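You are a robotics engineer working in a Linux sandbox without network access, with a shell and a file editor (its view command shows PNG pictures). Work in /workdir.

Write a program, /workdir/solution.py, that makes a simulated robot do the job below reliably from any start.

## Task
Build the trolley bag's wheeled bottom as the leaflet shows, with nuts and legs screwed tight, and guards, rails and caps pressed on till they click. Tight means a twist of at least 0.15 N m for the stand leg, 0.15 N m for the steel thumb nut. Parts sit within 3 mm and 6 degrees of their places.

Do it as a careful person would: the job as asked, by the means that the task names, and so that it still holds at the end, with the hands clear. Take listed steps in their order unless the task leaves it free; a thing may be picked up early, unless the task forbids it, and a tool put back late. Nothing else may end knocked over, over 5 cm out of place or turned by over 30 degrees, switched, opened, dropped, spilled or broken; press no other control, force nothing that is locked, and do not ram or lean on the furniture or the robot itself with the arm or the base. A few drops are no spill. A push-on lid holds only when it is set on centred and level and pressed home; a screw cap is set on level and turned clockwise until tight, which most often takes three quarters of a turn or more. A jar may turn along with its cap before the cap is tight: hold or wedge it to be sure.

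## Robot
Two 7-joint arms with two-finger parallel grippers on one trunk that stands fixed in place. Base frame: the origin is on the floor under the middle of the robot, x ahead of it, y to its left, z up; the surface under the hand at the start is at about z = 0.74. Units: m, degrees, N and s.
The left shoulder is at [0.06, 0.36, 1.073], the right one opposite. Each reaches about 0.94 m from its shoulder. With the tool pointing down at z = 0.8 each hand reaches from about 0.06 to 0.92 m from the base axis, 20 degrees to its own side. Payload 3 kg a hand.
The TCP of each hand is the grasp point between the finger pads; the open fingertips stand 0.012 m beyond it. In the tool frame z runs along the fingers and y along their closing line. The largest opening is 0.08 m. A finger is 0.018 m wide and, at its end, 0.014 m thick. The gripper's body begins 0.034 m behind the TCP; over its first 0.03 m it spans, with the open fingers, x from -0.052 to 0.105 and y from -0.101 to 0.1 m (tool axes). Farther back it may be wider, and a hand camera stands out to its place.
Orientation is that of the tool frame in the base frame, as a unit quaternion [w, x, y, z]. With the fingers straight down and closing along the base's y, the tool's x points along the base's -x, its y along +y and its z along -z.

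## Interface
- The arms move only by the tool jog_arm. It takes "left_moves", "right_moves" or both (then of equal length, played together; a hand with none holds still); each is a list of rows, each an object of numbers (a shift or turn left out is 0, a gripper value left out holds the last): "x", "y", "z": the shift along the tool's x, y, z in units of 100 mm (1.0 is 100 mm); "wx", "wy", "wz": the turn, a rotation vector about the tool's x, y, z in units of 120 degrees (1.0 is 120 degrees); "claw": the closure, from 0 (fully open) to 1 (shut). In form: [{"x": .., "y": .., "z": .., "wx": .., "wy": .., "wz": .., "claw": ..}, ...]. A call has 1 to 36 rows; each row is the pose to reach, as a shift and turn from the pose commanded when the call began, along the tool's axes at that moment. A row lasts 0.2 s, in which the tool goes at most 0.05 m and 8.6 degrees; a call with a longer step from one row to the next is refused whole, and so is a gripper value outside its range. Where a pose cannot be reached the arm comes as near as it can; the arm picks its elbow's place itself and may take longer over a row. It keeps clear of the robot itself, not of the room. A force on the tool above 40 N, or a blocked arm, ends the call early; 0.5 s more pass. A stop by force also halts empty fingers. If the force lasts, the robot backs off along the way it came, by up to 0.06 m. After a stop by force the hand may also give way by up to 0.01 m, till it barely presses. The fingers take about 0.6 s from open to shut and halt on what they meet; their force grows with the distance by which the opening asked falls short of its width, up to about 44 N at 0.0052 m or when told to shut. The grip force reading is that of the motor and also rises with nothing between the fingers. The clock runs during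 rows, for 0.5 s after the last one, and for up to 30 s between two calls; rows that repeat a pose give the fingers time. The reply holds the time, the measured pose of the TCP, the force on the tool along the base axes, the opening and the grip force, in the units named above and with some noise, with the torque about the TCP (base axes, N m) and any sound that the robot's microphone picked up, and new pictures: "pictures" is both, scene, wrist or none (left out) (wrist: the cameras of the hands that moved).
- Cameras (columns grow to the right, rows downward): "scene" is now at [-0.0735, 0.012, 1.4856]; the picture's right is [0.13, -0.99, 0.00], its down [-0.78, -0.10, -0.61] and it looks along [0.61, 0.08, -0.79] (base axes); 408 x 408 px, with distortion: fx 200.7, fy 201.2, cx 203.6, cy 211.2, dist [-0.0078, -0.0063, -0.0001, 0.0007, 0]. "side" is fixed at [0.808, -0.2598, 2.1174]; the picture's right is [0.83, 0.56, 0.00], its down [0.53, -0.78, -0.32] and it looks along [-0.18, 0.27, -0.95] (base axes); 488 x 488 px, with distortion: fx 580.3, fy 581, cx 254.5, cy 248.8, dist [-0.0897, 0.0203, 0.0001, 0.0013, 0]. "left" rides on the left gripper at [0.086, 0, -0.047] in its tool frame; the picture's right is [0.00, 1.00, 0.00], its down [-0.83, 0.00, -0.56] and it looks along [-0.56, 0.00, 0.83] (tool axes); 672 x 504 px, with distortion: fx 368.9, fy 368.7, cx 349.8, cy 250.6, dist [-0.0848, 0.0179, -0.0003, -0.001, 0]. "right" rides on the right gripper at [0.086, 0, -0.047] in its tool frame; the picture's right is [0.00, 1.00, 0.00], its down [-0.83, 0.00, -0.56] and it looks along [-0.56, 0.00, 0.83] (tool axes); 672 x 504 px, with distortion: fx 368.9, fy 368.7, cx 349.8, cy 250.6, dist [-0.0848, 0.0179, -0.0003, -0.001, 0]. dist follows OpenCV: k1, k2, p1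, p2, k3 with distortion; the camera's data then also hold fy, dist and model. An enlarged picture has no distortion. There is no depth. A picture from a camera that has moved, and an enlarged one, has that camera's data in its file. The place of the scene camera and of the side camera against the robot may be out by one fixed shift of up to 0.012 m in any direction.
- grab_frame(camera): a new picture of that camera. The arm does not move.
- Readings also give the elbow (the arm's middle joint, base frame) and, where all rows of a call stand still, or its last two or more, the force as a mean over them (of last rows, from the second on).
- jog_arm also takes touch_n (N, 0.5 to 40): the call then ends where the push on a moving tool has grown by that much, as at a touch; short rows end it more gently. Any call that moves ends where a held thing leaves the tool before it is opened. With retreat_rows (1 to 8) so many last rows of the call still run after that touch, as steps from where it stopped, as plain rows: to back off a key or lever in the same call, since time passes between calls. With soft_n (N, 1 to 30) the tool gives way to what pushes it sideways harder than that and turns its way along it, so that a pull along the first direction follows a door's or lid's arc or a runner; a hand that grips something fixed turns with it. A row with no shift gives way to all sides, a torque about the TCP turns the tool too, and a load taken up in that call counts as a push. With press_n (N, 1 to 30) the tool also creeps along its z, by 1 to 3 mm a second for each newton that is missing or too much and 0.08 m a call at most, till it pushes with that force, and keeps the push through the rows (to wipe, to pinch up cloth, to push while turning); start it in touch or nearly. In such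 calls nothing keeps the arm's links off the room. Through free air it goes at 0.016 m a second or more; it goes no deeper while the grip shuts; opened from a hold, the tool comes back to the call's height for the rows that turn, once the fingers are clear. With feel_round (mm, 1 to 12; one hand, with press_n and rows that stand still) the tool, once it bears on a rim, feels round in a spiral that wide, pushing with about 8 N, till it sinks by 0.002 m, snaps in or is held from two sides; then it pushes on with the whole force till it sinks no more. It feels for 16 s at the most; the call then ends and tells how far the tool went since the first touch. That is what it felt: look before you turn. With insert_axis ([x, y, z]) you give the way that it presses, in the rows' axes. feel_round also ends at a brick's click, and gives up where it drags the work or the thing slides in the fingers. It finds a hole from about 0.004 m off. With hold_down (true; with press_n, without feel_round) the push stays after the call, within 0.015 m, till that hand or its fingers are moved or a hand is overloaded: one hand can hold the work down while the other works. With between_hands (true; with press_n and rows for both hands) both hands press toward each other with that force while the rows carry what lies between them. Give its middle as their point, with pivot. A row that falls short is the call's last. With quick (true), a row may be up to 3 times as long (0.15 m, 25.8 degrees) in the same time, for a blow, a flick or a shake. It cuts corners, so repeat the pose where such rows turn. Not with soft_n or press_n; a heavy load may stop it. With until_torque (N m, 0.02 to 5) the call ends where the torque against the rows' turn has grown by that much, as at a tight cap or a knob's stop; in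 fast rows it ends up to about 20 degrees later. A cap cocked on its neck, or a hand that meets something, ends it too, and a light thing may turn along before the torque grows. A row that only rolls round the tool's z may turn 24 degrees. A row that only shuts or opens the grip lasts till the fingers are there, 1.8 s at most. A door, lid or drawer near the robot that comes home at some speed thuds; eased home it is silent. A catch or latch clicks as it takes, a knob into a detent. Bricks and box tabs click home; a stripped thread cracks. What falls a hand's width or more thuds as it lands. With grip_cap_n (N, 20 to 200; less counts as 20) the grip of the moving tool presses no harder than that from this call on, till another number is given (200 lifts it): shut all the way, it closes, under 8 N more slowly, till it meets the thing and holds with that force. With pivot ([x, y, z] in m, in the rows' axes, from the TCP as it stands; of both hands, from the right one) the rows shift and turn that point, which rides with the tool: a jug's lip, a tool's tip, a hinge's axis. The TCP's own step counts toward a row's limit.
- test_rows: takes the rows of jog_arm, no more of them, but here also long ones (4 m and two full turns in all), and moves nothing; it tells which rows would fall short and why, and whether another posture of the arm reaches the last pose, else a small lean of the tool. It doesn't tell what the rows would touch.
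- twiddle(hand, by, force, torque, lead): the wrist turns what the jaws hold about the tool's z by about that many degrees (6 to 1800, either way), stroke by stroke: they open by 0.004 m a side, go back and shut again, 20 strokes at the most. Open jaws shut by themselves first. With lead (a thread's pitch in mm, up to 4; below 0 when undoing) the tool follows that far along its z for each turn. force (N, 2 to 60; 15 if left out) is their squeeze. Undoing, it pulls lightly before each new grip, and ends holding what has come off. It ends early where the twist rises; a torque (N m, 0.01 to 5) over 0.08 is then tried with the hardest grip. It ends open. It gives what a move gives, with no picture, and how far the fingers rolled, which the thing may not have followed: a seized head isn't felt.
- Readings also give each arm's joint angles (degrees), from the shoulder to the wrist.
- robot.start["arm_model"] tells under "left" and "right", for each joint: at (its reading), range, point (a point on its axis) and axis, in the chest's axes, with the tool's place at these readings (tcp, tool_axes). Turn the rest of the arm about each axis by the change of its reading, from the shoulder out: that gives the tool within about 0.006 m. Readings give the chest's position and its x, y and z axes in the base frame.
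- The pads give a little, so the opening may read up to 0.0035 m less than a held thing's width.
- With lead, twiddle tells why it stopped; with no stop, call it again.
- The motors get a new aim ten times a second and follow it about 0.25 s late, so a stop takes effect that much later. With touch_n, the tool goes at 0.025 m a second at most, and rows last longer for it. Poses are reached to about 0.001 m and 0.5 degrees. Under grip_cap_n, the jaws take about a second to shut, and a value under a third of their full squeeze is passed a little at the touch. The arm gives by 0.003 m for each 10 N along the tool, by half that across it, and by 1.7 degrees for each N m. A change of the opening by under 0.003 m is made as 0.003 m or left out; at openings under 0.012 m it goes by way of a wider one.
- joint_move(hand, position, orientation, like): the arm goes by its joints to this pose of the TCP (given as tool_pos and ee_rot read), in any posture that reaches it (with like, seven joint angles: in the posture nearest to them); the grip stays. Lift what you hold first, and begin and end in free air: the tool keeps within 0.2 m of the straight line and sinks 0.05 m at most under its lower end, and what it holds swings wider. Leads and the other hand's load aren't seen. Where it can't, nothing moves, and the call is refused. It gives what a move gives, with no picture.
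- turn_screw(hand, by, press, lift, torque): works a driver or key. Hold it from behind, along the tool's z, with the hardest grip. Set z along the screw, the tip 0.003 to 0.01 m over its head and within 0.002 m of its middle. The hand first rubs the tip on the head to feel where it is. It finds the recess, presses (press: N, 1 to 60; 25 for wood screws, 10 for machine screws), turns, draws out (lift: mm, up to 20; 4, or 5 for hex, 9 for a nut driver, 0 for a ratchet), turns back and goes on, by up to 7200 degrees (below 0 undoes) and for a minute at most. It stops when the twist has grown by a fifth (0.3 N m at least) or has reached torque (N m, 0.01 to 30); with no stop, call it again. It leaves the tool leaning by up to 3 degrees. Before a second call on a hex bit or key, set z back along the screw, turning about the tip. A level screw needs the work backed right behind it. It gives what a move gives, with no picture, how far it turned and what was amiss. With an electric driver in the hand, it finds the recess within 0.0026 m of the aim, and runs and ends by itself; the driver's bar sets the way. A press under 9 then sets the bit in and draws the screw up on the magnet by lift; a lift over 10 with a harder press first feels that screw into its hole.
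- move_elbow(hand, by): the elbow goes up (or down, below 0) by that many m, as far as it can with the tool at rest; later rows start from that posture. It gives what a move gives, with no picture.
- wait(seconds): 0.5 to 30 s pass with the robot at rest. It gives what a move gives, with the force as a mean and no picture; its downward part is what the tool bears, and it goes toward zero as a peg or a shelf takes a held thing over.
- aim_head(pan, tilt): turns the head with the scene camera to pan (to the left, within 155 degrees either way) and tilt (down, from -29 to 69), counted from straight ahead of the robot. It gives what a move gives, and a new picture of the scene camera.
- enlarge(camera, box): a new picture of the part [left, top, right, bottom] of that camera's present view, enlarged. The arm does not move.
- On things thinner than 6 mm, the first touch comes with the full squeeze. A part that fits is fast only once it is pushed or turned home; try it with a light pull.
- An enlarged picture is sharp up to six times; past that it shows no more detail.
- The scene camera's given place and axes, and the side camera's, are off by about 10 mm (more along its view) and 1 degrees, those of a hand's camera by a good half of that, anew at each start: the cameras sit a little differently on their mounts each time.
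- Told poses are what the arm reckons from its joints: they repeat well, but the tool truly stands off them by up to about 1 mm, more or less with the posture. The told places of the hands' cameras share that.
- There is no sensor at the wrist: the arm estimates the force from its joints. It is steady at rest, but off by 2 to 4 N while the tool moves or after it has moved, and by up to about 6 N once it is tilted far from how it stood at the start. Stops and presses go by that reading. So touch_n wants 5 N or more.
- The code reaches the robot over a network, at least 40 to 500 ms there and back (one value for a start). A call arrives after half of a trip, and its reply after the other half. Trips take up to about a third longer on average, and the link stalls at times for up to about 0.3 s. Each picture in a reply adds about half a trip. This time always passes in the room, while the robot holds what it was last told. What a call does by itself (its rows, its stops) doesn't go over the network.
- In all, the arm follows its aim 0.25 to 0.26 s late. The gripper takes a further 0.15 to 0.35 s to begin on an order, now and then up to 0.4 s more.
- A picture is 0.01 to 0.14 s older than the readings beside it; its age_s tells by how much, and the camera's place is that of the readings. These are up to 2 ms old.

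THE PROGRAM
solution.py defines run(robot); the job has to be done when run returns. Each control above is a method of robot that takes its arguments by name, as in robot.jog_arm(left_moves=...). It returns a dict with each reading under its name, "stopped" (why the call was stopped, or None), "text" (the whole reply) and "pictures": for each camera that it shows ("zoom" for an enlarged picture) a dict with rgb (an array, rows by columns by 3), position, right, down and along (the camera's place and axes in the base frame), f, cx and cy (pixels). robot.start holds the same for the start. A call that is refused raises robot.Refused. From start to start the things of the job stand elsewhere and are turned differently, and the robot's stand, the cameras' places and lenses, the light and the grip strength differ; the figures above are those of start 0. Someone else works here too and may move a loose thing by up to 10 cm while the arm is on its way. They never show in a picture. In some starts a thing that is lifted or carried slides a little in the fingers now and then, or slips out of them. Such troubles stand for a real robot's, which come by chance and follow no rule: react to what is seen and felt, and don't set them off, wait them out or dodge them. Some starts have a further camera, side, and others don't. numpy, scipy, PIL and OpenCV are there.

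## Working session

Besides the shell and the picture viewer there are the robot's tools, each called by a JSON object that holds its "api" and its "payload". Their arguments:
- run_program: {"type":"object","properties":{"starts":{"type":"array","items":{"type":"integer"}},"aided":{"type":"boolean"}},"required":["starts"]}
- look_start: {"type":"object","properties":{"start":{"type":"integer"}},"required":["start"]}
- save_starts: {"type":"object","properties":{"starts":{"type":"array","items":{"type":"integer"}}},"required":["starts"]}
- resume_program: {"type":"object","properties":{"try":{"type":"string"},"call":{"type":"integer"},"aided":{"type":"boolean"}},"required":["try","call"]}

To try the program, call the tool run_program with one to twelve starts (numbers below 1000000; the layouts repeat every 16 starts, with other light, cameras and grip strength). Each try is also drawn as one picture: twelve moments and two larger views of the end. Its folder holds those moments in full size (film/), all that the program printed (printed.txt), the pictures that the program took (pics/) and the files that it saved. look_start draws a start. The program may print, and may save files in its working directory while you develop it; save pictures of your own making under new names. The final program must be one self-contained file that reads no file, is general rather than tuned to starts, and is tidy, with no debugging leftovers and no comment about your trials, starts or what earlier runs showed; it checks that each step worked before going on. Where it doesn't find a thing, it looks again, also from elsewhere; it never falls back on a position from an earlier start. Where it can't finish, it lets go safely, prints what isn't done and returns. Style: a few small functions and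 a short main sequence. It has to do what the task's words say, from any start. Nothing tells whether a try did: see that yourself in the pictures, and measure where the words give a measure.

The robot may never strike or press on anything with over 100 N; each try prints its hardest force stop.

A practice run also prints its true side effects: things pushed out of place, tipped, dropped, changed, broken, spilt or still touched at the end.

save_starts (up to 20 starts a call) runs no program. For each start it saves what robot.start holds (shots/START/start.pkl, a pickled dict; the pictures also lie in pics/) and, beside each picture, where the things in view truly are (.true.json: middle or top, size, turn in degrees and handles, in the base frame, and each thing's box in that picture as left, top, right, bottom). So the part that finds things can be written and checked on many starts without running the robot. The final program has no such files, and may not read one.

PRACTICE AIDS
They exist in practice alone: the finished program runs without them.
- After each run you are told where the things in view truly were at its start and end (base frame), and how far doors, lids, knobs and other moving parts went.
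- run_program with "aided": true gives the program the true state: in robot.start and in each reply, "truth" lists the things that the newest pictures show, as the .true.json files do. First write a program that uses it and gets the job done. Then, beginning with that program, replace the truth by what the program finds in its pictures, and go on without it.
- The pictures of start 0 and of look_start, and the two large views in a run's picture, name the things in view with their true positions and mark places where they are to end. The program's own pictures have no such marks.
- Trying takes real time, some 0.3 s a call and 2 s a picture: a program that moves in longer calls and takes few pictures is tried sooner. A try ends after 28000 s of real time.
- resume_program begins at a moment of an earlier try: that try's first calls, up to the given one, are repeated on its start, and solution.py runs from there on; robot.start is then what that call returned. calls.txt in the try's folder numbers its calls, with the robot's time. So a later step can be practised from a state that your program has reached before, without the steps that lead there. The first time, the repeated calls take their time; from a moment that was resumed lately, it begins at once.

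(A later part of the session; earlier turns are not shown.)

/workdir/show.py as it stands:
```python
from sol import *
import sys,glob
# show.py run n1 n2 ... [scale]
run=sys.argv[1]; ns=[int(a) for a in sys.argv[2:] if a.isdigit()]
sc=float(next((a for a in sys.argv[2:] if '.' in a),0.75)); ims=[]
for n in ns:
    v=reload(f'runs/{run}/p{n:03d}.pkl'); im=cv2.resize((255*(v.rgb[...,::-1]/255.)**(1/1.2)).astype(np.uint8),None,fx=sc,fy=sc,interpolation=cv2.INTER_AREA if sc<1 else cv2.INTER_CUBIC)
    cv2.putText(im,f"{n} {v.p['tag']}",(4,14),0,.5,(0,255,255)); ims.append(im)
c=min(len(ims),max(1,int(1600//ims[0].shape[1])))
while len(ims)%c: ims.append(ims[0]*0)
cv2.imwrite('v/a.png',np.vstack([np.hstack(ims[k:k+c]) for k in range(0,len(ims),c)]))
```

{"api": "run_program", "payload": {"starts": [57,50,51,54,44,45,46,47,48,49,52,53]}}

```text
start 57: the program ran to its end; ended at 2630 s after 1525 calls; force stops 0; side effects: none; picture: runs/034_start57/film.png
truly, at the start (base frame, m): wheel cradle middle [0.626, 0.449, 0.772], turned 77.0 degrees; trolley wheel middle [0.59, 0.282, 0.776], turned 9.0 degrees; red leg collar middle [0.31, 0.481, 0.752], turned -145.0 degrees; wheel cradle middle [0.565, 0.37, 0.772], turned -90.0 degrees; trolley wheel middle [0.5, 0.282, 0.776], turned 9.0 degrees; red leg collar middle [0.305, 0.336, 0.75], turned -41.0 degrees; kick plate middle [0.595, -0.185, 0.758], turned -90.0 degrees; teal grab handle middle [0.419, -0.185, 0.762], turned -90.0 degrees; steel thumb nut middle [0.388, -0.366, 0.746], turned 117.0 degrees; steel thumb nut middle [0.556, -0.331, 0.754], turned -85.0 degrees; steel thumb nut middle [0.49, -0.364, 0.746], turned -99.0 degrees; steel thumb nut middle [0.618, -0.305, 0.754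], turned 173.0 degrees; red wheel guard middle [0.432, 0.458, 0.752], turned -90.0 degrees; red wheel guard middle [0.432, 0.37, 0.752], turned -90.0 degrees; stand leg middle [0.423, 0.296, 0.762], turned 135.0 degrees; stand leg middle [0.368, 0.276, 0.762], turned -85.0 degrees
truly, at the end (base frame, m): wheel cradle middle [0.513, -0.038, 0.792], turned 90.0 degrees; trolley wheel middle [0.513, -0.038, 0.802], turned 0.0 degrees; red leg collar middle [0.401, -0.039, 0.772], turned 139.0 degrees; wheel cradle middle [0.514, 0.178, 0.792], turned -90.0 degrees; trolley wheel middle [0.513, 0.177, 0.802], turned 0.0 degrees; red leg collar middle [0.401, 0.177, 0.772], turned -50.0 degrees; kick plate middle [0.539, 0.07, 0.77], turned -90.0 degrees; teal grab handle middle [0.419, 0.069, 0.782], turned -90.0 degrees; steel thumb nut middle [0.564, -0.038, 0.779], turned -163.0 degrees; steel thumb nut middle [0.464, -0.039, 0.779], turned -73.0 degrees; steel thumb nut middle [0.464, 0.177, 0.779], turned 160.0 degrees; steel thumb nut middle [0.564, 0.178, 0.779], turned 164.0 degrees; red wheel guard middle [0.514, 0.178, 0.814], turned -90.0 degrees; red wheel guard middle [0.513, -0.038, 0.814], turned -90.0 degrees; stand leg middle [0.401, 0.177, 0.803], turned -139.0 degrees; stand leg middle [0.401, -0.039, 0.803], turned 143.0 degrees
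Trying again: the cradle is not where it was seen.
Trying again: the rail does not go down to its place.

start 50: the program ran to its end; ended at 2335 s after 1452 calls; force stops 0; side effects: none; picture: runs/034_start50/film.png
truly, at the start (base frame, m): wheel cradle middle [0.615, 0.408, 0.772], turned -90.0 degrees; trolley wheel middle [0.64, 0.232, 0.776], turned 8.0 degrees; red leg collar middle [0.421, 0.472, 0.744], turned -130.0 degrees; wheel cradle middle [0.615, 0.32, 0.772], turned -90.0 degrees; trolley wheel middle [0.55, 0.232, 0.776], turned 8.0 degrees; red leg collar middle [0.398, 0.373, 0.752], turned -150.0 degrees; kick plate middle [0.645, -0.235, 0.758], turned -90.0 degrees; teal grab handle middle [0.469, -0.235, 0.762], turned -90.0 degrees; steel thumb nut middle [0.377, -0.411, 0.746], turned 2.0 degrees; steel thumb nut middle [0.381, -0.275, 0.754], turned 153.0 degrees; steel thumb nut middle [0.508, -0.333, 0.754], turned 143.0 degrees; steel thumb nut middle [0.535, -0.414, 0.746], turned 50.0 degrees; red wheel guard middle [0.482, 0.408, 0.752], turned -90.0 degrees; red wheel guard middle [0.491, 0.324, 0.752], turned 115.0 degrees; stand leg middle [0.489, 0.218, 0.762], turned -42.0 degrees; stand leg middle [0.377, 0.268, 0.762], turned -136.0 degrees
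truly, at the end (base frame, m): wheel cradle middle [0.564, -0.087, 0.792], turned -90.0 degrees; trolley wheel middle [0.565, 0.129, 0.802], turned 0.0 degrees; red leg collar middle [0.451, -0.087, 0.772], turned 121.0 degrees; wheel cradle middle [0.565, 0.128, 0.792], turned -90.0 degrees; trolley wheel middle [0.565, -0.088, 0.802], turned -180.0 degrees; red leg collar middle [0.452, 0.129, 0.772], turned -165.0 degrees; kick plate middle [0.589, 0.02, 0.77], turned -91.0 degrees; teal grab handle middle [0.47, 0.021, 0.782], turned -90.0 degrees; steel thumb nut middle [0.615, -0.087, 0.779], turned -38.0 degrees; steel thumb nut middle [0.515, 0.129, 0.779], turned 152.0 degrees; steel thumb nut middle [0.515, -0.087, 0.779], turned 137.0 degrees; steel thumb nut middle [0.615, 0.129, 0.779], turned 128.0 degrees; red wheel guard middle [0.565, 0.128, 0.814], turned -90.0 degrees; red wheel guard middle [0.564, -0.087, 0.814], turned 90.0 degrees; stand leg middle [0.452, -0.087, 0.803], turned 101.0 degrees; stand leg middle [0.452, 0.129, 0.803], turned -96.0 degrees

start 51: the program ran to its end; ended at 6246 s after 2882 calls; force stops 4, the hardest at 57 N; side effects: none; picture: runs/034_start51/film.png
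truly, at the start (base frame, m): wheel cradle middle [0.688, 0.45, 0.772], turned -6.0 degrees; trolley wheel middle [0.74, 0.232, 0.776], turned 2.0 degrees; red leg collar middle [0.479, 0.485, 0.744], turned 162.0 degrees; wheel cradle middle [0.805, 0.339, 0.77], turned -26.0 degrees; trolley wheel middle [0.65, 0.232, 0.776], turned 2.0 degrees; red leg collar middle [0.476, 0.349, 0.752], turned -58.0 degrees; kick plate middle [0.745, -0.235, 0.758], turned -90.0 degrees; teal grab handle middle [0.569, -0.235, 0.762], turned -90.0 degrees; steel thumb nut middle [0.476, -0.402, 0.746], turned 44.0 degrees; steel thumb nut middle [0.702, -0.346, 0.754], turned -142.0 degrees; steel thumb nut middle [0.472, -0.305, 0.754], turned -74.0 degrees; steel thumb nut middle [0.555, -0.367, 0.754], turned -39.0 degrees; red wheel guard middle [0.582, 0.408, 0.752], turned -90.0 degrees; red wheel guard middle [0.588, 0.329, 0.752], turned 92.0 degrees; stand leg middle [0.677, 0.302, 0.762], turned 52.0 degrees; stand leg middle [0.472, 0.289, 0.762], turned 87.0 degrees
truly, at the end (base frame, m): wheel cradle middle [0.667, -0.096, 0.792], turned 88.0 degrees; trolley wheel middle [0.668, -0.096, 0.802], turned -2.0 degrees; red leg collar middle [0.562, 0.123, 0.772], turned 130.0 degrees; wheel cradle middle [0.805, 0.339, 0.77], turned -26.0 degrees; trolley wheel middle [0.681, 0.25, 0.768], turned 123.0 degrees; red leg collar middle [0.556, -0.093, 0.772], turned -42.0 degrees; kick plate middle [0.697, 0.01, 0.77], turned -92.0 degrees; teal grab handle middle [0.577, 0.014, 0.782], turned -91.0 degrees; steel thumb nut middle [0.618, -0.095, 0.779], turned 149.0 degrees; steel thumb nut middle [0.625, 0.121, 0.779], turned 27.0 degrees; steel thumb nut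 middle [0.725, 0.118, 0.779], turned 27.0 degrees; steel thumb nut middle [0.718, -0.098, 0.779], turned 141.0 degrees; red wheel guard middle [0.667, -0.096, 0.814], turned 88.0 degrees; red wheel guard middle [0.675, 0.115, 0.772], turned 91.0 degrees; stand leg middle [0.562, 0.123, 0.803], turned 7.0 degrees; stand leg middle [0.555, -0.093, 0.803], turned -11.0 degrees
Trying again: the cradle is not where it was seen.
Trying again: the cradle is not where it was seen.
Trying again: the cradle is not where it was seen.
Trying again: the left arm was stopped on its way.
Trying again: the cradle is not where it was seen.
Trying again: the cradle is not where it was seen.
Trying again: the right arm was stopped on its way.
Trying again: the right arm was stopped on its way.
Trying again: the nut is not where it was seen.
Trying again: the nut is not where it was seen.
Trying again: the handle is not where it was seen.
Trying again: the leg has slipped in the fingers.
Trying again: the wheel does not sit in its place.
Trying again: the wheel does not sit in its place.
Trying again: the left arm does not get to the place.
Trying again: the left arm does not get to the place.
Trying again: the wheel does not sit in its place.
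Trying again: the wheel does not sit in its place.
Trying again: the part does not click home.
Trying again: the part does not click home.
Trying again: the part does not click home.
Trying again: the part does not click home.
Trying again: the part does not click home.
Trying again: the part does not click home.
Trying again: no guard is to be seen.

start 54: the program ran to its end; ended at 3867 s after 2079 calls; force stops 0; side effects: none; picture: runs/034_start54/film.png
truly, at the start (base frame, m): wheel cradle middle [0.815, 0.508, 0.772], turned -90.0 degrees; trolley wheel middle [0.84, 0.332, 0.776], turned 2.0 degrees; red leg collar middle [0.567, 0.479, 0.752], turned 1.0 degrees; wheel cradle middle [0.885, 0.436, 0.772], turned -97.0 degrees; trolley wheel middle [0.75, 0.332, 0.776], turned 3.0 degrees; red leg collar middle [0.581, 0.583, 0.744], turned -133.0 degrees; kick plate middle [0.845, -0.135, 0.758], turned -90.0 degrees; teal grab handle middle [0.669, -0.135, 0.762], turned -90.0 degrees; steel thumb nut middle [0.85, -0.291, 0.752], turned -178.0 degrees; steel thumb nut middle [0.661, -0.318, 0.746], turned 97.0 degrees; steel thumb nut middle [0.572, -0.268, 0.754], turned 28.0 degrees; steel thumb nut middle [0.629, -0.255, 0.754], turned 90.0 degrees; red wheel guard middle [0.689, 0.531, 0.752], turned 22.0 degrees; red wheel guard middle [0.682, 0.42, 0.752], turned -90.0 degrees; stand leg middle [0.757, 0.427, 0.762], turned -72.0 degrees; stand leg middle [0.616, 0.342, 0.762], turned -55.0 degrees
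truly, at the end (base frame, m): wheel cradle middle [0.762, 0.013, 0.792], turned -91.0 degrees; trolley wheel middle [0.766, 0.228, 0.802], turned 180.0 degrees; red leg collar middle [0.651, 0.229, 0.772], turned -24.0 degrees; wheel cradle middle [0.765, 0.228, 0.792], turned -90.0 degrees; trolley wheel middle [0.763, 0.012, 0.802], turned 179.0 degrees; red leg collar middle [0.65, 0.014, 0.772], turned 153.0 degrees; kick plate middle [0.856, -0.033, 0.748], turned -124.0 degrees; teal grab handle middle [0.668, 0.121, 0.782], turned -90.0 degrees; steel thumb nut middle [0.812, 0.011, 0.779], turned 80.0 degrees; steel thumb nut middle [0.715, 0.229, 0.779], turned 119.0 degrees; steel thumb nut middle [0.815, 0.227, 0.779], turned 93.0 degrees; steel thumb nut middle [0.712, 0.013, 0.779], turned 86.0 degrees; red wheel guard middle [0.765, 0.228, 0.814], turned 90.0 degrees; red wheel guard middle [0.762, 0.013, 0.814], turned -91.0 degrees; stand leg middle [0.652, 0.23, 0.803], turned -17.0 degrees; stand leg middle [0.649, 0.014, 0.803], turned -83.0 degrees
Trying again: the nut is not where it was seen.
Trying again: the right arm was stopped on its way.
Trying again: there is no way to bring the kick plate to its place.
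Trying again: there is no way to bring the kick plate to its place.
Trying again: there is no way to bring the kick plate to its place.
Trying again: there is no way to bring the kick plate to its place.
Trying again: there is no way to bring the kick plate to its place.
Trying again: the rail has slipped in the fingers.
Trying again: the rail is not where it was seen.
Trying again: the rail has slipped in the fingers.

start 44: the program ran to its end; ended at 3161 s after 1614 calls; force stops 0; side effects: none; picture: runs/034_start44/film.png
truly, at the start (base frame, m): wheel cradle middle [0.743, 0.442, 0.772], turned -36.0 degrees; trolley wheel middle [0.74, 0.232, 0.776], turned 4.0 degrees; red leg collar middle [0.46, 0.448, 0.75], turned -88.0 degrees; wheel cradle middle [0.715, 0.32, 0.772], turned -90.0 degrees; trolley wheel middle [0.65, 0.232, 0.776], turned 4.0 degrees; red leg collar middle [0.493, 0.32, 0.752], turned -90.0 degrees; kick plate middle [0.745, -0.235, 0.758], turned -90.0 degrees; teal grab handle middle [0.569, -0.235, 0.762], turned -90.0 degrees; steel thumb nut middle [0.47, -0.412, 0.746], turned 12.0 degrees; steel thumb nut middle [0.639, -0.423, 0.746], turned -3.0 degrees; steel thumb nut middle [0.574, -0.417, 0.746], turned -9.0 degrees; steel thumb nut middle [0.738, -0.419, 0.746], turned 63.0 degrees; red wheel guard middle [0.582, 0.408, 0.752], turned -90.0 degrees; red wheel guard middle [0.582, 0.32, 0.752], turned -90.0 degrees; stand leg middle [0.579, 0.25, 0.762], turned -58.0 degrees; stand leg middle [0.475, 0.27, 0.762], turned 141.0 degrees
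truly, at the end (base frame, m): wheel cradle middle [0.671, -0.086, 0.792], turned -89.0 degrees; trolley wheel middle [0.67, 0.128, 0.802], turned -180.0 degrees; red leg collar middle [0.556, 0.128, 0.772], turned -77.0 degrees; wheel cradle middle [0.67, 0.129, 0.792], turned -90.0 degrees; trolley wheel middle [0.671, -0.087, 0.802], turned -179.0 degrees; red leg collar middle [0.557, -0.087, 0.772], turned -167.0 degrees; kick plate middle [0.696, 0.021, 0.77], turned -89.0 degrees; teal grab handle middle [0.575, 0.021, 0.782], turned -90.0 degrees; steel thumb nut middle [0.619, 0.129, 0.779], turned -36.0 degrees; steel thumb nut middle [0.719, 0.13, 0.779], turned 84.0 degrees; steel thumb nut middle [0.621, -0.087, 0.779], turned 67.0 degrees; steel thumb nut middle [0.721, -0.086, 0.779], turned 142.0 degrees; red wheel guard middle [0.671, -0.086, 0.814], turned -90.0 degrees; red wheel guard middle [0.67, 0.129, 0.814], turned -90.0 degrees; stand leg middle [0.542, 0.229, 0.761], turned -39.0 degrees; stand leg middle [0.556, 0.129, 0.803], turned 41.0 degrees
Trying again: the rail is not where it was seen.
Trying again: the rail is not where it was seen.
Trying again: the fingers do not get down to the part.
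Trying again: the fingers do not get down to the part.
Trying again: the fingers do not get down to the part.
Trying again: the fingers do not get down to the part.
Trying again: the fingers do not get down to the part.
Trying again: the fingers do not get down to the part.

start 45: the program ran to its end; ended at 2569 s after 1518 calls; force stops 0; side effects: none; picture: runs/034_start45/film.png
truly, at the start (base frame, m): wheel cradle middle [0.715, 0.358, 0.772], turned -90.0 degrees; trolley wheel middle [0.74, 0.182, 0.776], turned 9.0 degrees; red leg collar middle [0.508, 0.318, 0.752], turned -5.0 degrees; wheel cradle middle [0.715, 0.27, 0.772], turned -90.0 degrees; trolley wheel middle [0.65, 0.182, 0.776], turned 9.0 degrees; red leg collar middle [0.478, 0.21, 0.752], turned 119.0 degrees; kick plate middle [0.745, -0.285, 0.758], turned -90.0 degrees; teal grab handle middle [0.569, -0.285, 0.762], turned -90.0 degrees; steel thumb nut middle [0.685, -0.4, 0.754], turned -113.0 degrees; steel thumb nut middle [0.757, -0.408, 0.754], turned 169.0 degrees; steel thumb nut middle [0.469, -0.367, 0.754], turned 168.0 degrees; steel thumb nut middle [0.689, -0.449, 0.746], turned -144.0 degrees; red wheel guard middle [0.582, 0.358, 0.752], turned -90.0 degrees; red wheel guard middle [0.582, 0.27, 0.752], turned -90.0 degrees; stand leg middle [0.589, 0.198, 0.762], turned -73.0 degrees; stand leg middle [0.534, 0.204, 0.762], turned 112.0 degrees
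truly, at the end (base frame, m): wheel cradle middle [0.665, -0.139, 0.792], turned -90.0 degrees; trolley wheel middle [0.665, -0.14, 0.802], turned 180.0 degrees; red leg collar middle [0.554, 0.078, 0.772], turned -22.0 degrees; wheel cradle middle [0.666, 0.077, 0.792], turned -90.0 degrees; trolley wheel middle [0.666, 0.077, 0.802], turned 0.0 degrees; red leg collar middle [0.552, -0.139, 0.772], turned 116.0 degrees; kick plate middle [0.692, -0.03, 0.77], turned -90.0 degrees; teal grab handle middle [0.572, -0.03, 0.782], turned -91.0 degrees; steel thumb nut middle [0.715, -0.139, 0.779], turned -99.0 degrees; steel thumb nut middle [0.615, -0.139, 0.779], turned -178.0 degrees; steel thumb nut middle [0.717, 0.077, 0.779], turned -175.0 degrees; steel thumb nut middle [0.617, 0.077, 0.779], turned 137.0 degrees; red wheel guard middle [0.666, 0.077, 0.814], turned -90.0 degrees; red wheel guard middle [0.665, -0.139, 0.814], turned -90.0 degrees; stand leg middle [0.554, 0.078, 0.803], turned 130.0 degrees; stand leg middle [0.552, -0.138, 0.803], turned 120.0 degrees
Trying again: the collar is not where it was seen.

start 46: the program ran to its end; ended at 3932 s after 1853 calls; force stops 0; side effects: none; picture: runs/034_start46/film.png
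truly, at the start (base frame, m): wheel cradle middle [0.702, 0.334, 0.771], turned -47.0 degrees; trolley wheel middle [0.64, 0.132, 0.776], turned 6.0 degrees; red leg collar middle [0.358, 0.284, 0.751], turned 117.0 degrees; wheel cradle middle [0.615, 0.22, 0.772], turned -90.0 degrees; trolley wheel middle [0.55, 0.132, 0.776], turned 6.0 degrees; red leg collar middle [0.393, 0.22, 0.752], turned -90.0 degrees; kick plate middle [0.645, -0.335, 0.758], turned -90.0 degrees; teal grab handle middle [0.427, -0.369, 0.762], turned -133.0 degrees; steel thumb nut middle [0.615, -0.505, 0.746], turned -92.0 degrees; steel thumb nut middle [0.663, -0.468, 0.754], turned 147.0 degrees; steel thumb nut middle [0.497, -0.49, 0.752], turned -113.0 degrees; steel thumb nut middle [0.379, -0.459, 0.754], turned 157.0 degrees; red wheel guard middle [0.449, 0.335, 0.752], turned -136.0 degrees; red wheel guard middle [0.482, 0.22, 0.752], turned -90.0 degrees; stand leg middle [0.381, 0.106, 0.762], turned 170.0 degrees; stand leg middle [0.372, 0.373, 0.754], turned 7.0 degrees
truly, at the end (base frame, m): wheel cradle middle [0.568, -0.186, 0.792], turned -91.0 degrees; trolley wheel middle [0.569, 0.029, 0.802], turned -1.0 degrees; red leg collar middle [0.454, -0.185, 0.772], turned 54.0 degrees; wheel cradle middle [0.569, 0.03, 0.792], turned -91.0 degrees; trolley wheel middle [0.567, -0.185, 0.802], turned -1.0 degrees; red leg collar middle [0.457, 0.031, 0.772], turned -105.0 degrees; kick plate middle [0.594, -0.078, 0.77], turned -91.0 degrees; teal grab handle middle [0.473, -0.077, 0.782], turned -90.0 degrees; steel thumb nut middle [0.52, 0.031, 0.779], turned 1.0 degrees; steel thumb nut middle [0.618, -0.186, 0.779], turned 142.0 degrees; steel thumb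 nut middle [0.518, -0.185, 0.779], turned -169.0 degrees; steel thumb nut middle [0.62, 0.03, 0.779], turned -170.0 degrees; red wheel guard middle [0.568, -0.186, 0.814], turned -91.0 degrees; red wheel guard middle [0.569, 0.03, 0.814], turned -90.0 degrees; stand leg middle [0.457, 0.031, 0.803], turned 119.0 degrees; stand leg middle [0.447, 0.142, 0.762], turned -51.0 degrees
Trying again: the rail is not where it was seen.
Trying again: the fingers do not get down to the part.
Trying again: the fingers do not get down to the part.
Trying again: the rail has slipped in the fingers.
Trying again: the rail is not where it was seen.
Trying again: the rail is not where it was seen.
Trying again: the fingers do not get down to the part.
Trying again: the fingers do not get down to the part.
Trying again: the fingers do not get down to the part.
Trying again: the fingers do not get down to the part.
Trying again: the fingers do not get down to the part.
Trying again: the fingers do not get down to the part.

start 47: the program ran to its end; ended at 2129 s after 1316 calls; force stops 0; side effects: none; picture: runs/034_start47/film.png
truly, at the start (base frame, m): wheel cradle middle [0.777, 0.425, 0.772], turned 130.0 degrees; trolley wheel middle [0.74, 0.232, 0.776], turned 7.0 degrees; red leg collar middle [0.477, 0.426, 0.752], turned -106.0 degrees; wheel cradle middle [0.715, 0.32, 0.772], turned -90.0 degrees; trolley wheel middle [0.65, 0.232, 0.776], turned 7.0 degrees; red leg collar middle [0.455, 0.361, 0.75], turned -146.0 degrees; kick plate middle [0.745, -0.235, 0.758], turned -90.0 degrees; teal grab handle middle [0.569, -0.235, 0.762], turned -90.0 degrees; steel thumb nut middle [0.739, -0.392, 0.751], turned -64.0 degrees; steel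 thumb nut middle [0.526, -0.41, 0.746], turned 12.0 degrees; steel thumb nut middle [0.478, -0.419, 0.746], turned -97.0 degrees; steel thumb nut middle [0.526, -0.311, 0.754], turned 89.0 degrees; red wheel guard middle [0.563, 0.4, 0.752], turned 108.0 degrees; red wheel guard middle [0.582, 0.32, 0.752], turned -90.0 degrees; stand leg middle [0.565, 0.232, 0.774], turned 90.0 degrees; stand leg middle [0.497, 0.232, 0.774], turned 90.0 degrees
truly, at the end (base frame, m): wheel cradle middle [0.671, -0.094, 0.792], turned 90.0 degrees; trolley wheel middle [0.671, -0.095, 0.802], turned 180.0 degrees; red leg collar middle [0.557, -0.094, 0.772], turned -156.0 degrees; wheel cradle middle [0.67, 0.122, 0.792], turned -90.0 degrees; trolley wheel middle [0.671, 0.123, 0.802], turned -180.0 degrees; red leg collar middle [0.557, 0.122, 0.772], turned 155.0 degrees; kick plate middle [0.696, 0.013, 0.77], turned -90.0 degrees; teal grab handle middle [0.575, 0.014, 0.782], turned -90.0 degrees; steel thumb nut middle [0.62, -0.094, 0.779], turned -96.0 degrees; steel thumb nut middle [0.72, -0.094, 0.779], turned -59.0 degrees; steel thumb nut middle [0.62, 0.122, 0.779], turned -32.0 degrees; steel thumb nut middle [0.72, 0.122, 0.779], turned 174.0 degrees; red wheel guard middle [0.671, -0.094, 0.814], turned 90.0 degrees; red wheel guard middle [0.67, 0.122, 0.814], turned -90.0 degrees; stand leg middle [0.557, -0.094, 0.803], turned 132.0 degrees; stand leg middle [0.557, 0.122, 0.803], turned 145.0 degrees

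start 48: the program ran to its end; ended at 3619 s after 1767 calls; force stops 0; side effects: none; picture: runs/034_start48/film.png
truly, at the start (base frame, m): wheel cradle middle [0.665, 0.508, 0.772], turned -90.0 degrees; trolley wheel middle [0.69, 0.332, 0.776], turned 11.0 degrees; red leg collar middle [0.439, 0.572, 0.744], turned -5.0 degrees; wheel cradle middle [0.665, 0.42, 0.772], turned -90.0 degrees; trolley wheel middle [0.6, 0.332, 0.776], turned 11.0 degrees; red leg collar middle [0.415, 0.386, 0.752], turned -107.0 degrees; kick plate middle [0.695, -0.135, 0.758], turned -90.0 degrees; teal grab handle middle [0.519, -0.135, 0.762], turned -90.0 degrees; steel thumb nut middle [0.712, -0.265, 0.754], turned -11.0 degrees; steel thumb nut middle [0.426, -0.203, 0.754], turned -157.0 degrees; steel thumb nut middle [0.508, -0.315, 0.746], turned -44.0 degrees; steel thumb nut middle [0.424, -0.248, 0.754], turned -40.0 degrees; red wheel guard middle [0.532, 0.508, 0.752], turned -90.0 degrees; red wheel guard middle [0.532, 0.42, 0.752], turned -90.0 degrees; stand leg middle [0.521, 0.306, 0.762], turned -109.0 degrees; stand leg middle [0.447, 0.332, 0.774], turned 90.0 degrees
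truly, at the end (base frame, m): wheel cradle middle [0.618, 0.008, 0.792], turned -91.0 degrees; trolley wheel middle [0.618, 0.009, 0.802], turned 179.0 degrees; red leg collar middle [0.505, 0.009, 0.772], turned -95.0 degrees; wheel cradle middle [0.619, 0.224, 0.792], turned 90.0 degrees; trolley wheel middle [0.618, 0.223, 0.802], turned 0.0 degrees; red leg collar middle [0.505, 0.225, 0.772], turned -91.0 degrees; kick plate middle [0.643, 0.116, 0.77], turned -90.0 degrees; teal grab handle middle [0.523, 0.117, 0.782], turned -91.0 degrees; steel thumb nut middle [0.568, 0.225, 0.779], turned -8.0 degrees; steel thumb nut middle [0.668, 0.224, 0.779], turned -99.0 degrees; steel thumb nut middle [0.567, 0.009, 0.779], turned -99.0 degrees; steel thumb nut middle [0.667, 0.008, 0.779], turned -55.0 degrees; red wheel guard middle [0.619, 0.224, 0.814], turned -90.0 degrees; red wheel guard middle [0.618, 0.008, 0.814], turned -90.0 degrees; stand leg middle [0.505, 0.225, 0.803], turned 104.0 degrees; stand leg middle [0.504, 0.009, 0.803], turned 111.0 degrees
Trying again: the cradle is not where it was seen.
Trying again: the fingers have missed the part.
Trying again: the cradle has slipped in the fingers.
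Trying again: the fingers do not get down to the part.
Trying again: the left arm was stopped on its way.
Trying again: the rail cannot be made out.
Trying again: the rail is not where it was seen.
Trying again: the rail cannot be made out.
Trying again: the guard has slipped in the fingers.

start 49: the program ran to its end; ended at 2515 s after 1378 calls; force stops 0; side effects: none; picture: runs/034_start49/film.png
truly, at the start (base frame, m): wheel cradle middle [0.732, 0.34, 0.772], turned -84.0 degrees; trolley wheel middle [0.74, 0.132, 0.776], turned 4.0 degrees; red leg collar middle [0.475, 0.349, 0.751], turned -12.0 degrees; wheel cradle middle [0.725, 0.23, 0.772], turned -179.0 degrees; trolley wheel middle [0.65, 0.132, 0.776], turned 4.0 degrees; red leg collar middle [0.487, 0.252, 0.752], turned 84.0 degrees; kick plate middle [0.745, -0.335, 0.758], turned -90.0 degrees; teal grab handle middle [0.564, -0.307, 0.762], turned 81.0 degrees; steel thumb nut middle [0.634, -0.475, 0.754], turned 58.0 degrees; steel thumb nut middle [0.477, -0.515, 0.746], turned -140.0 degrees; steel thumb nut middle [0.562, -0.45, 0.754], turned -70.0 degrees; steel thumb nut middle [0.507, -0.428, 0.754], turned -115.0 degrees; red wheel guard middle [0.55, 0.339, 0.752], turned 94.0 degrees; red wheel guard middle [0.615, 0.242, 0.752], turned -55.0 degrees; stand leg middle [0.567, 0.117, 0.762], turned -101.0 degrees; stand leg middle [0.497, 0.132, 0.774], turned 90.0 degrees
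truly, at the end (base frame, m): wheel cradle middle [0.667, -0.192, 0.792], turned -90.0 degrees; trolley wheel middle [0.666, 0.024, 0.802], turned -1.0 degrees; red leg collar middle [0.555, -0.192, 0.772], turned 29.0 degrees; wheel cradle middle [0.667, 0.024, 0.792], turned -90.0 degrees; trolley wheel middle [0.667, -0.192, 0.802], turned -179.0 degrees; red leg collar middle [0.553, 0.024, 0.772], turned 70.0 degrees; kick plate middle [0.693, -0.083, 0.77], turned -90.0 degrees; teal grab handle middle [0.572, -0.085, 0.782], turned 91.0 degrees; steel thumb nut middle [0.718, -0.192, 0.779], turned 73.0 degrees; steel thumb nut middle [0.617, 0.024, 0.779], turned -56.0 degrees; steel thumb nut middle [0.618, -0.192, 0.779], turned -51.0 degrees; steel thumb nut middle [0.717, 0.024, 0.779], turned -95.0 degrees; red wheel guard middle [0.667, 0.024, 0.814], turned 90.0 degrees; red wheel guard middle [0.667, -0.192, 0.814], turned -90.0 degrees; stand leg middle [0.554, 0.023, 0.803], turned 91.0 degrees; stand leg middle [0.555, -0.193, 0.803], turned 123.0 degrees

start 52: the program ran to its end; ended at 3515 s after 1894 calls; force stops 0; side effects: none; picture: runs/034_start52/film.png
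truly, at the start (base frame, m): wheel cradle middle [0.715, 0.308, 0.772], turned -90.0 degrees; trolley wheel middle [0.74, 0.132, 0.776], turned 8.0 degrees; red leg collar middle [0.492, 0.356, 0.749], turned -11.0 degrees; wheel cradle middle [0.715, 0.22, 0.772], turned -90.0 degrees; trolley wheel middle [0.65, 0.132, 0.776], turned 8.0 degrees; red leg collar middle [0.467, 0.271, 0.752], turned -117.0 degrees; kick plate middle [0.745, -0.335, 0.758], turned -90.0 degrees; teal grab handle middle [0.567, -0.358, 0.762], turned -113.0 degrees; steel thumb nut middle [0.723, -0.495, 0.75], turned 128.0 degrees; steel thumb nut middle [0.463, -0.485, 0.752], turned -108.0 degrees; steel thumb nut middle [0.604, -0.459, 0.754], turned 106.0 degrees; steel thumb nut middle [0.549, -0.509, 0.746], turned 137.0 degrees; red wheel guard middle [0.594, 0.309, 0.752], turned 28.0 degrees; red wheel guard middle [0.582, 0.22, 0.752], turned -90.0 degrees; stand leg middle [0.553, 0.092, 0.761], turned -77.0 degrees; stand leg middle [0.464, 0.17, 0.761], turned 79.0 degrees
truly, at the end (base frame, m): wheel cradle middle [0.667, 0.027, 0.792], turned -90.0 degrees; trolley wheel middle [0.668, 0.026, 0.802], turned -180.0 degrees; red leg collar middle [0.556, -0.192, 0.772], turned 19.0 degrees; wheel cradle middle [0.668, -0.19, 0.792], turned -90.0 degrees; trolley wheel middle [0.667, -0.19, 0.802], turned 0.0 degrees; red leg collar middle [0.554, 0.025, 0.772], turned -134.0 degrees; kick plate middle [0.692, -0.082, 0.77], turned -90.0 degrees; teal grab handle middle [0.573, -0.083, 0.782], turned -90.0 degrees; steel thumb nut middle [0.718, -0.19, 0.779], turned 94.0 degrees; steel thumb nut middle [0.618, -0.19, 0.779], turned 156.0 degrees; steel thumb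 nut middle [0.717, 0.026, 0.779], turned 132.0 degrees; steel thumb nut middle [0.617, 0.026, 0.779], turned -140.0 degrees; red wheel guard middle [0.668, -0.19, 0.814], turned 91.0 degrees; red wheel guard middle [0.667, 0.027, 0.814], turned -90.0 degrees; stand leg middle [0.554, 0.155, 0.761], turned -40.0 degrees; stand leg middle [0.554, 0.025, 0.803], turned -139.0 degrees
Trying again: the nut has slipped in the fingers.
Trying again: the right arm was stopped on its way.
Trying again: the part does not click home.
Trying again: the fingers do not get down to the part.
Trying again: the fingers do not get down to the part.
Trying again: the fingers do not get down to the part.
Trying again: the fingers do not get down to the part.
Trying again: the fingers do not get down to the part.
Trying again: the fingers do not get down to the part.

start 53: the program ran to its end; ended at 2562 s after 1497 calls; force stops 0; side effects: none; picture: runs/034_start53/film.png
truly, at the start (base frame, m): wheel cradle middle [0.731, 0.535, 0.772], turned -100.0 degrees; trolley wheel middle [0.69, 0.332, 0.776], turned 3.0 degrees; red leg collar middle [0.402, 0.514, 0.749], turned -21.0 degrees; wheel cradle middle [0.721, 0.429, 0.772], turned -93.0 degrees; trolley wheel middle [0.6, 0.332, 0.776], turned 3.0 degrees; red leg collar middle [0.407, 0.399, 0.751], turned 54.0 degrees; kick plate middle [0.695, -0.135, 0.758], turned -90.0 degrees; teal grab handle middle [0.519, -0.135, 0.762], turned -90.0 degrees; steel thumb nut middle [0.549, -0.319, 0.746], turned -107.0 degrees; steel thumb nut middle [0.588, -0.262, 0.754], turned -160.0 degrees; steel thumb nut middle [0.448, -0.211, 0.754], turned 56.0 degrees; steel thumb nut middle [0.49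, -0.32, 0.746], turned 96.0 degrees; red wheel guard middle [0.532, 0.508, 0.752], turned -90.0 degrees; red wheel guard middle [0.532, 0.42, 0.752], turned -90.0 degrees; stand leg middle [0.609, 0.443, 0.762], turned 121.0 degrees; stand leg middle [0.43, 0.33, 0.762], turned 172.0 degrees
truly, at the end (base frame, m): wheel cradle middle [0.614, 0.014, 0.792], turned -95.0 degrees; trolley wheel middle [0.614, 0.014, 0.802], turned 175.0 degrees; red leg collar middle [0.502, 0.023, 0.772], turned -74.0 degrees; wheel cradle middle [0.634, 0.228, 0.792], turned -95.0 degrees; trolley wheel middle [0.634, 0.228, 0.802], turned 175.0 degrees; red leg collar middle [0.521, 0.239, 0.772], turned 32.0 degrees; kick plate middle [0.649, 0.119, 0.77], turned -96.0 degrees; teal grab handle middle [0.529, 0.13, 0.782], turned -95.0 degrees; steel thumb nut middle [0.664, 0.009, 0.779], turned -161.0 degrees; steel thumb nut middle [0.584, 0.233, 0.779], turned 179.0 degrees; steel thumb nut middle [0.683, 0.224, 0.779], turned 116.0 degrees; steel thumb nut middle [0.564, 0.018, 0.779], turned 50.0 degrees; red wheel guard middle [0.634, 0.228, 0.814], turned -95.0 degrees; red wheel guard middle [0.614, 0.014, 0.814], turned -95.0 degrees; stand leg middle [0.502, 0.024, 0.803], turned -15.0 degrees; stand leg middle [0.521, 0.239, 0.803], turned 59.0 degrees
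```

```bash
cd /workdir; export R=034; N=500 python3 t49.py 44:15 46:15 52:15 44:14; for s in 44 46 52; do awk '/^STATE 1[45]/,/^STATE 16/' runs/034_start$s/log.txt | grep -B14 -m1 "do not get down" | grep -E "^(plan|cost|measure|   \.)" | cut -c1-220; done
```

```text
44:15 p241m(583,252,761 t92 0.84) p242m(583,252,761 t92 0.77) take l1 p245m(544,229,762 t92 0.83) p247m(544,229,761 t93 0.59) T:to the part g0 g2 p260m(544,229,762 t93 0.83) p262m(544,229,762 t94 0.62) T:to the part g-1 p277m(544,230,762 t93 0.81) p279m(544,229,762 t93 0.58) T:to the part g2 g-1 p294m(544,230,762 t93 0.83) p296m(543,229,762 t92 0.63) T:to the part g0 g1 p311m(544,229,762 t93 0.83) p313m(543,229,761 t92 0.65) T:to the part g0 g-2 p328m(544,229,762 t92 0.82) p330m(543,229,761 t92 0.61) 
46:15 p333m(372,373,753 t94 0.55) p334m(372,373,753 t92 0.55) take l1 p337m(447,142,762 t93 0.67) p339m(446,142,762 t92 0.6) T:to the part g0 g3 p352m(447,142,762 t92 0.69) p354m(447,143,762 t93 0.57) T:to the part g-1 g-2 p369m(447,142,762 t93 0.7) p371m(447,142,762 t92 0.57) T:to the part g0 g-1 p386m(447,142,762 t93 0.72) p388m(447,142,762 t92 0.6) T:to the part g0 g4 p403m(447,142,762 t92 0.67) p405m(447,142,762 t93 0.6) T:to the part g0 g-2 p420m(447,142,762 t92 0.69) p422m(446,143,761 t93 0.57) 
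52:15 p293m(554,100,762 t92 0.79) p295m(554,100,762 t92 0.7) take l0 p298m(553,155,762 t93 0.8) p300m(553,155,761 t93 0.63) T:to the part g1 g3 p313m(553,155,762 t93 0.8) p315m(553,155,762 t93 0.63) T:to the part g-1 g0 p330m(553,155,762 t93 0.81) p332m(553,155,762 t93 0.63) T:to the part g-1 g-2 p347m(553,155,762 t93 0.8) p349m(553,155,762 t93 0.62) T:to the part g0 g2 p364m(553,155,762 t93 0.81) p366m(553,155,761 t93 0.63) T:to the part g-1 p381m(553,155,762 t93 0.8) p383m(553,155,763 t93 0.62) T:to
44:14 p208m(478,273,762 t94 0.79) p209m(478,273,762 t94 0.74) take l0 p212m(538,-218,761 t93 0.77) p214m(539,-217,762 t92 0.72) take l1 p217m(540,234,774 t0 0.7) p218m(540,234,775 t0 0.64) take l5 g5 g3 g2 g1 g0 loose g0 tight g0
   . 2318.1 l 11  [ 359.5  559.  1001.9] [19.8 -0.2  0.2] [-0.7, -0.3, 0.1] -0.03 0.0797 J -22 -29 -12 158 -8 50 -8 E 1.39
   . 2323.3 r 21  [543.9 228.  885.7] [50.6  3.5 -0.5] [1.2, 0.3, -2.4] 0.05 0.0799 J 26 63 45 60 -41 74 16 E 1.16
   . 2326.4 r 8  [538.5 220.3 814.1] [ 59.9 -32.4  -0. ] [1.7, 0.8, 0.6] 0.26 0.0799 J 16 58 35 92 -70 14 35 E 1.18
measure leg [543.6 229.  761.4] 92.9 0.59 [0.78, 0.59]
   . 2328.4 r 1  [538.3 220.  813.9] [ 59.8 -32.7   0.2] [2.1, 0.6, -0.2] 0.23 0.0331 J 16 58 35 92 -70 14 35 E 1.18
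   . 2329.5 r 1  [538.3 218.2 787.1] [ 60.  -32.9  -0.2] [1.6, 1.2, -0.3] 0.06 0.0331 J 18 60 32 90 -73 11 38 E 1.17
   . 2330.4 r 1  [537.7 219.2 786.8] [ 60.  -32.9  -0.2] [1.5, 0.9, -0.2] 0.16 0.0331 J 18 60 32 90 -73 11 38 E 1.17
   . 2331.3 r 1  [537.8 219.3 788.5] [ 60.2 -32.9  -0.3] [1.0, 0.9, -0.7] 0.1 0.0331 J 18 60 32 90 -73 11 38 E 1.17
   . 2332.2 r 1  [537.8 219.5 787.3] [ 60.  -32.8  -0.3] [0.9, 1.0, -0.3] 0.27 0.0331 J 18 60 32 90 -73 11 38 E 1.17
   . 2334.4 r 6 {'touch_n': 9} [538.2 219.8 770.3] [ 60.3 -32.8  -0.4] [1.8, 1.8, 1.3] 0.28 0.0331 J 20 62 30 88 -73 10 38 E 1.16 stopped in row 6 (right hand): the force on the tool changed by as much as was asked; the 
   . 2335.3 r 1  [537.5 219.4 770.6] [ 60.2 -32.9  -0.3] [1.7, 3.4, 2.0] 0.29 0.0331 J 20 62 30 88 -74 10 38 E 1.16
   . 2336.2 r 1  [537.5 218.4 804.5] [ 59.8 -33.    0.1] [1.9, 1.3, -1.9] 0.08 0.0331 J 18 58 33 92 -71 12 36 E 1.18
   . 3018.8 r 19  [462.4 162.6 886.3] [52.5 15.5 -0.3] [0.4, -2.1, -1.4] -0.11 0.0335 J 29 45 31 84 -22 74 12 E 1.25
   . 3020.3 r 1  [462.  163.4 886.8] [52.5 15.5 -0.3] [-0.7, -1.5, -0.6] -0.11 0.08 J 29 45 31 84 -22 74 12 E 1.25
   . 3023.7 r 9  [440.9 132.4 814.1] [ 59.  -32.8  -0. ] [-0.6, -1.4, 1.0] 0.16 0.08 J 53 36 -11 123 -49 -18 39 E 1.28
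measure leg [446.5 142.3 761.8] 92.5 0.6 [0.82, 0.6]
   . 3026.1 r 1  [441.7 132.4 814.6] [ 58.8 -33.2   0.2] [0.5, -0.2, 0.5] 0.18 0.034 J 53 37 -11 123 -48 -18 38 E 1.28
   . 3027.1 r 1  [440.  132.3 788.6] [ 58.7 -32.4  -0.2] [0.3, -0.3, 1.0] 0.1 0.034 J 57 40 -14 122 -45 -20 38 E 1.26
   . 3028.1 r 1  [439.8 132.2 787.4] [ 58.7 -32.4  -0.2] [0.7, 1.4, -0.7] 0.03 0.034 J 57 41 -14 122 -45 -20 37 E 1.26
   . 3029.1 r 1  [440.6 132.3 786.1] [ 58.7 -32.3  -0.2] [1.2, 1.2, 0.0] 0.02 0.034 J 57 41 -14 122 -45 -20 37 E 1.26
   . 3030.1 r 1  [440.6 132.2 789.2] [ 58.7 -32.4  -0.2] [-0.9, 1.3, -1.3] -0.04 0.034 J 56 40 -14 122 -45 -20 38 E 1.26
   . 3032.2 r 7 {'touch_n': 9} [440.6 132.6 771.9] [ 58.8 -32.4  -0.3] [1.2, 0.3, 0.7] 0.26 0.034 J 59 44 -16 120 -45 -22 39 E 1.25 stopped in row 7 (right hand): the force on the tool changed by as much as was asked; th
   . 3033.2 r 1  [440.7 132.6 771.9] [ 58.8 -32.4  -0.3] [1.3, 0.4, 0.7] 0.25 0.034 J 59 44 -16 120 -45 -22 39 E 1.25
   . 3034.1 r 1  [441.2 132.3 806.7] [ 58.5 -32.4  -0.1] [-0.4, 0.8, -0.2] 0.16 0.034 J 54 38 -12 122 -49 -18 40 E 1.27
   . 2669.3 r 19  [552.9 153.9 890.7] [46.1  3.1 -0.3] [1.7, 1.1, 0.1] 0.05 0.0339 J 17 50 40 81 -33 64 17 E 1.23
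   . 2670.5 r 1  [552.8 153.4 889.8] [46.1  3.1 -0.3] [1.7, 1.1, 0.3] 0.11 0.0799 J 17 50 40 81 -33 64 17 E 1.23
   . 2673.3 r 9  [547.5 145.9 814.2] [ 59.6 -33.1  -0. ] [1.1, 3.3, -1.1] 0.09 0.0799 J 16 49 24 104 -64 2 32 E 1.22
measure leg [553.3 154.9 761.4] 92.9 0.63 [0.73, 0.63]
   . 2674.8 r 1  [547.2 145.7 814.3] [ 59.6 -33.1  -0. ] [1.1, 3.4, -1.0] 0.09 0.0337 J 16 49 24 104 -64 2 32 E 1.22
   . 2675.6 r 1  [548.  144.6 788.3] [ 58.3 -33.1   0. ] [1.4, 2.7, 0.5] 0.07 0.0337 J 21 51 18 102 -66 -2 37 E 1.21
   . 2676.5 r 1  [545.3 145.  786.5] [ 58.5 -33.2  -0. ] [2.0, 2.8, 0.2] 0.28 0.0337 J 22 51 17 102 -66 -2 38 E 1.21
   . 2677.3 r 1  [547.9 144.7 787.6] [ 58.4 -33.    0. ] [1.7, 2.7, 0.1] 0.15 0.0337 J 21 51 18 102 -66 -2 37 E 1.21
   . 2678.0 r 1  [547.  144.9 787.3] [ 58.4 -33.    0. ] [2.3, 2.6, 0.0] 0.18 0.0337 J 21 51 18 102 -66 -2 37 E 1.21
   . 2680.1 r 6 {'touch_n': 9} [547.4 145.5 769.9] [ 59.1 -32.5  -0.8] [1.1, 4.5, 0.5] 0.21 0.0337 J 24 53 15 100 -66 -2 38 E 1.2 stopped in row 6 (right hand): the force on the tool changed by as much as was asked; the 
   . 2680.9 r 1  [546.7 144.9 770.1] [ 59.2 -32.4  -0.4] [2.3, 6.0, 1.2] 0.27 0.0337 J 23 53 17 100 -66 -2 37 E 1.2
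   . 2681.7 r 1  [546.8 143.8 803.5] [ 58.7 -32.6  -0.1] [1.7, 3.7, 0.3] 0.13 0.0337 J 19 49 21 104 -64 0 34 E 1.22
```

```bash
cd /workdir; for s in 44 46 52; do awk '/^STATE 15/,/^STATE 16/' runs/034_start$s/log.txt | grep -E "^(plan|cost|\[\()" | head -6 | cut -c1-250; done; awk '/^STATE 15/,/^STATE 16/' runs/034_start44/log.txt | grep -m2 -B1 "touch_n': 9" | cut -c1-900 | tail -1; python3 show.py 034_start44 245 246 247 0.9
```

```text
cost 29.5 direct inf start 0.5 finish 1.9 274
plan left False [-58.   2.  -0.] [-120.   -0.   -0.] [-87. 248.  -6.] 90 0 0 False
cost 18.2 direct inf start 0.4 finish 1.9 270
plan right False [ 60. -33.   0.] [-0. 60.  0.] [-100. -310.  -20.] 0 0 0 False
[('leg', 0.88, 94), ('wheel', 0.77, 2), ('wheel', 0.76, 2), ('guard', 0.9, 2), ('guard', 0.9, 0)]
cost 19.5 direct inf start 0.7 finish 2.4 270
cost 33.0 direct inf start 3.4 finish 1.9 266
plan left False [ 5.  4. -0.] [-122.   -0.   -0.] [-87. 248.  -6.] 90 2.4 0 False
cost 19.4 direct inf start 0.2 finish 1.9 272
plan right False [ 59. -33.   0.] [-1. 60.  0.] [-100. -310.  -20.] 0 0 0 False
[('leg', 0.75, 94), ('wheel', 0.63, 1), ('wheel', 0.61, 2), ('guard', 0.82, 1), ('guard', 0.79, 2)]
cost 20.3 direct inf start 0.5 finish 2.5 268
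cost 30.0 direct inf start 1.2 finish 1.9 270
plan right False [ 91. -12.   0.] [ 59. -10.   0.] [-87. 248.  -6.] 90 0 0 False
cost 18.3 direct inf start 1.0 finish 1.9 270
plan right False [ 59. -33.   0.] [-1. 60.  0.] [-100. -310.  -20.] 0 0 0 False
[('leg', 0.84, 94), ('wheel', 0.72, 1), ('wheel', 0.69, 3), ('guard', 0.91, 0), ('guard', 0.91, 0)]
cost 19.2 direct inf start 1.4 finish 2.4 271
   . 2334.4 r 6 {'touch_n': 9} [538.2 219.8 770.3] [ 60.3 -32.8  -0.4] [1.8, 1.8, 1.3] 0.28 0.0331 J 20 62 30 88 -73 10 38 E 1.16 stopped in row 6 (right hand): the force on the tool changed by as much as was asked; the commanded pose now lies on the row's line, as far along as the tool got
```

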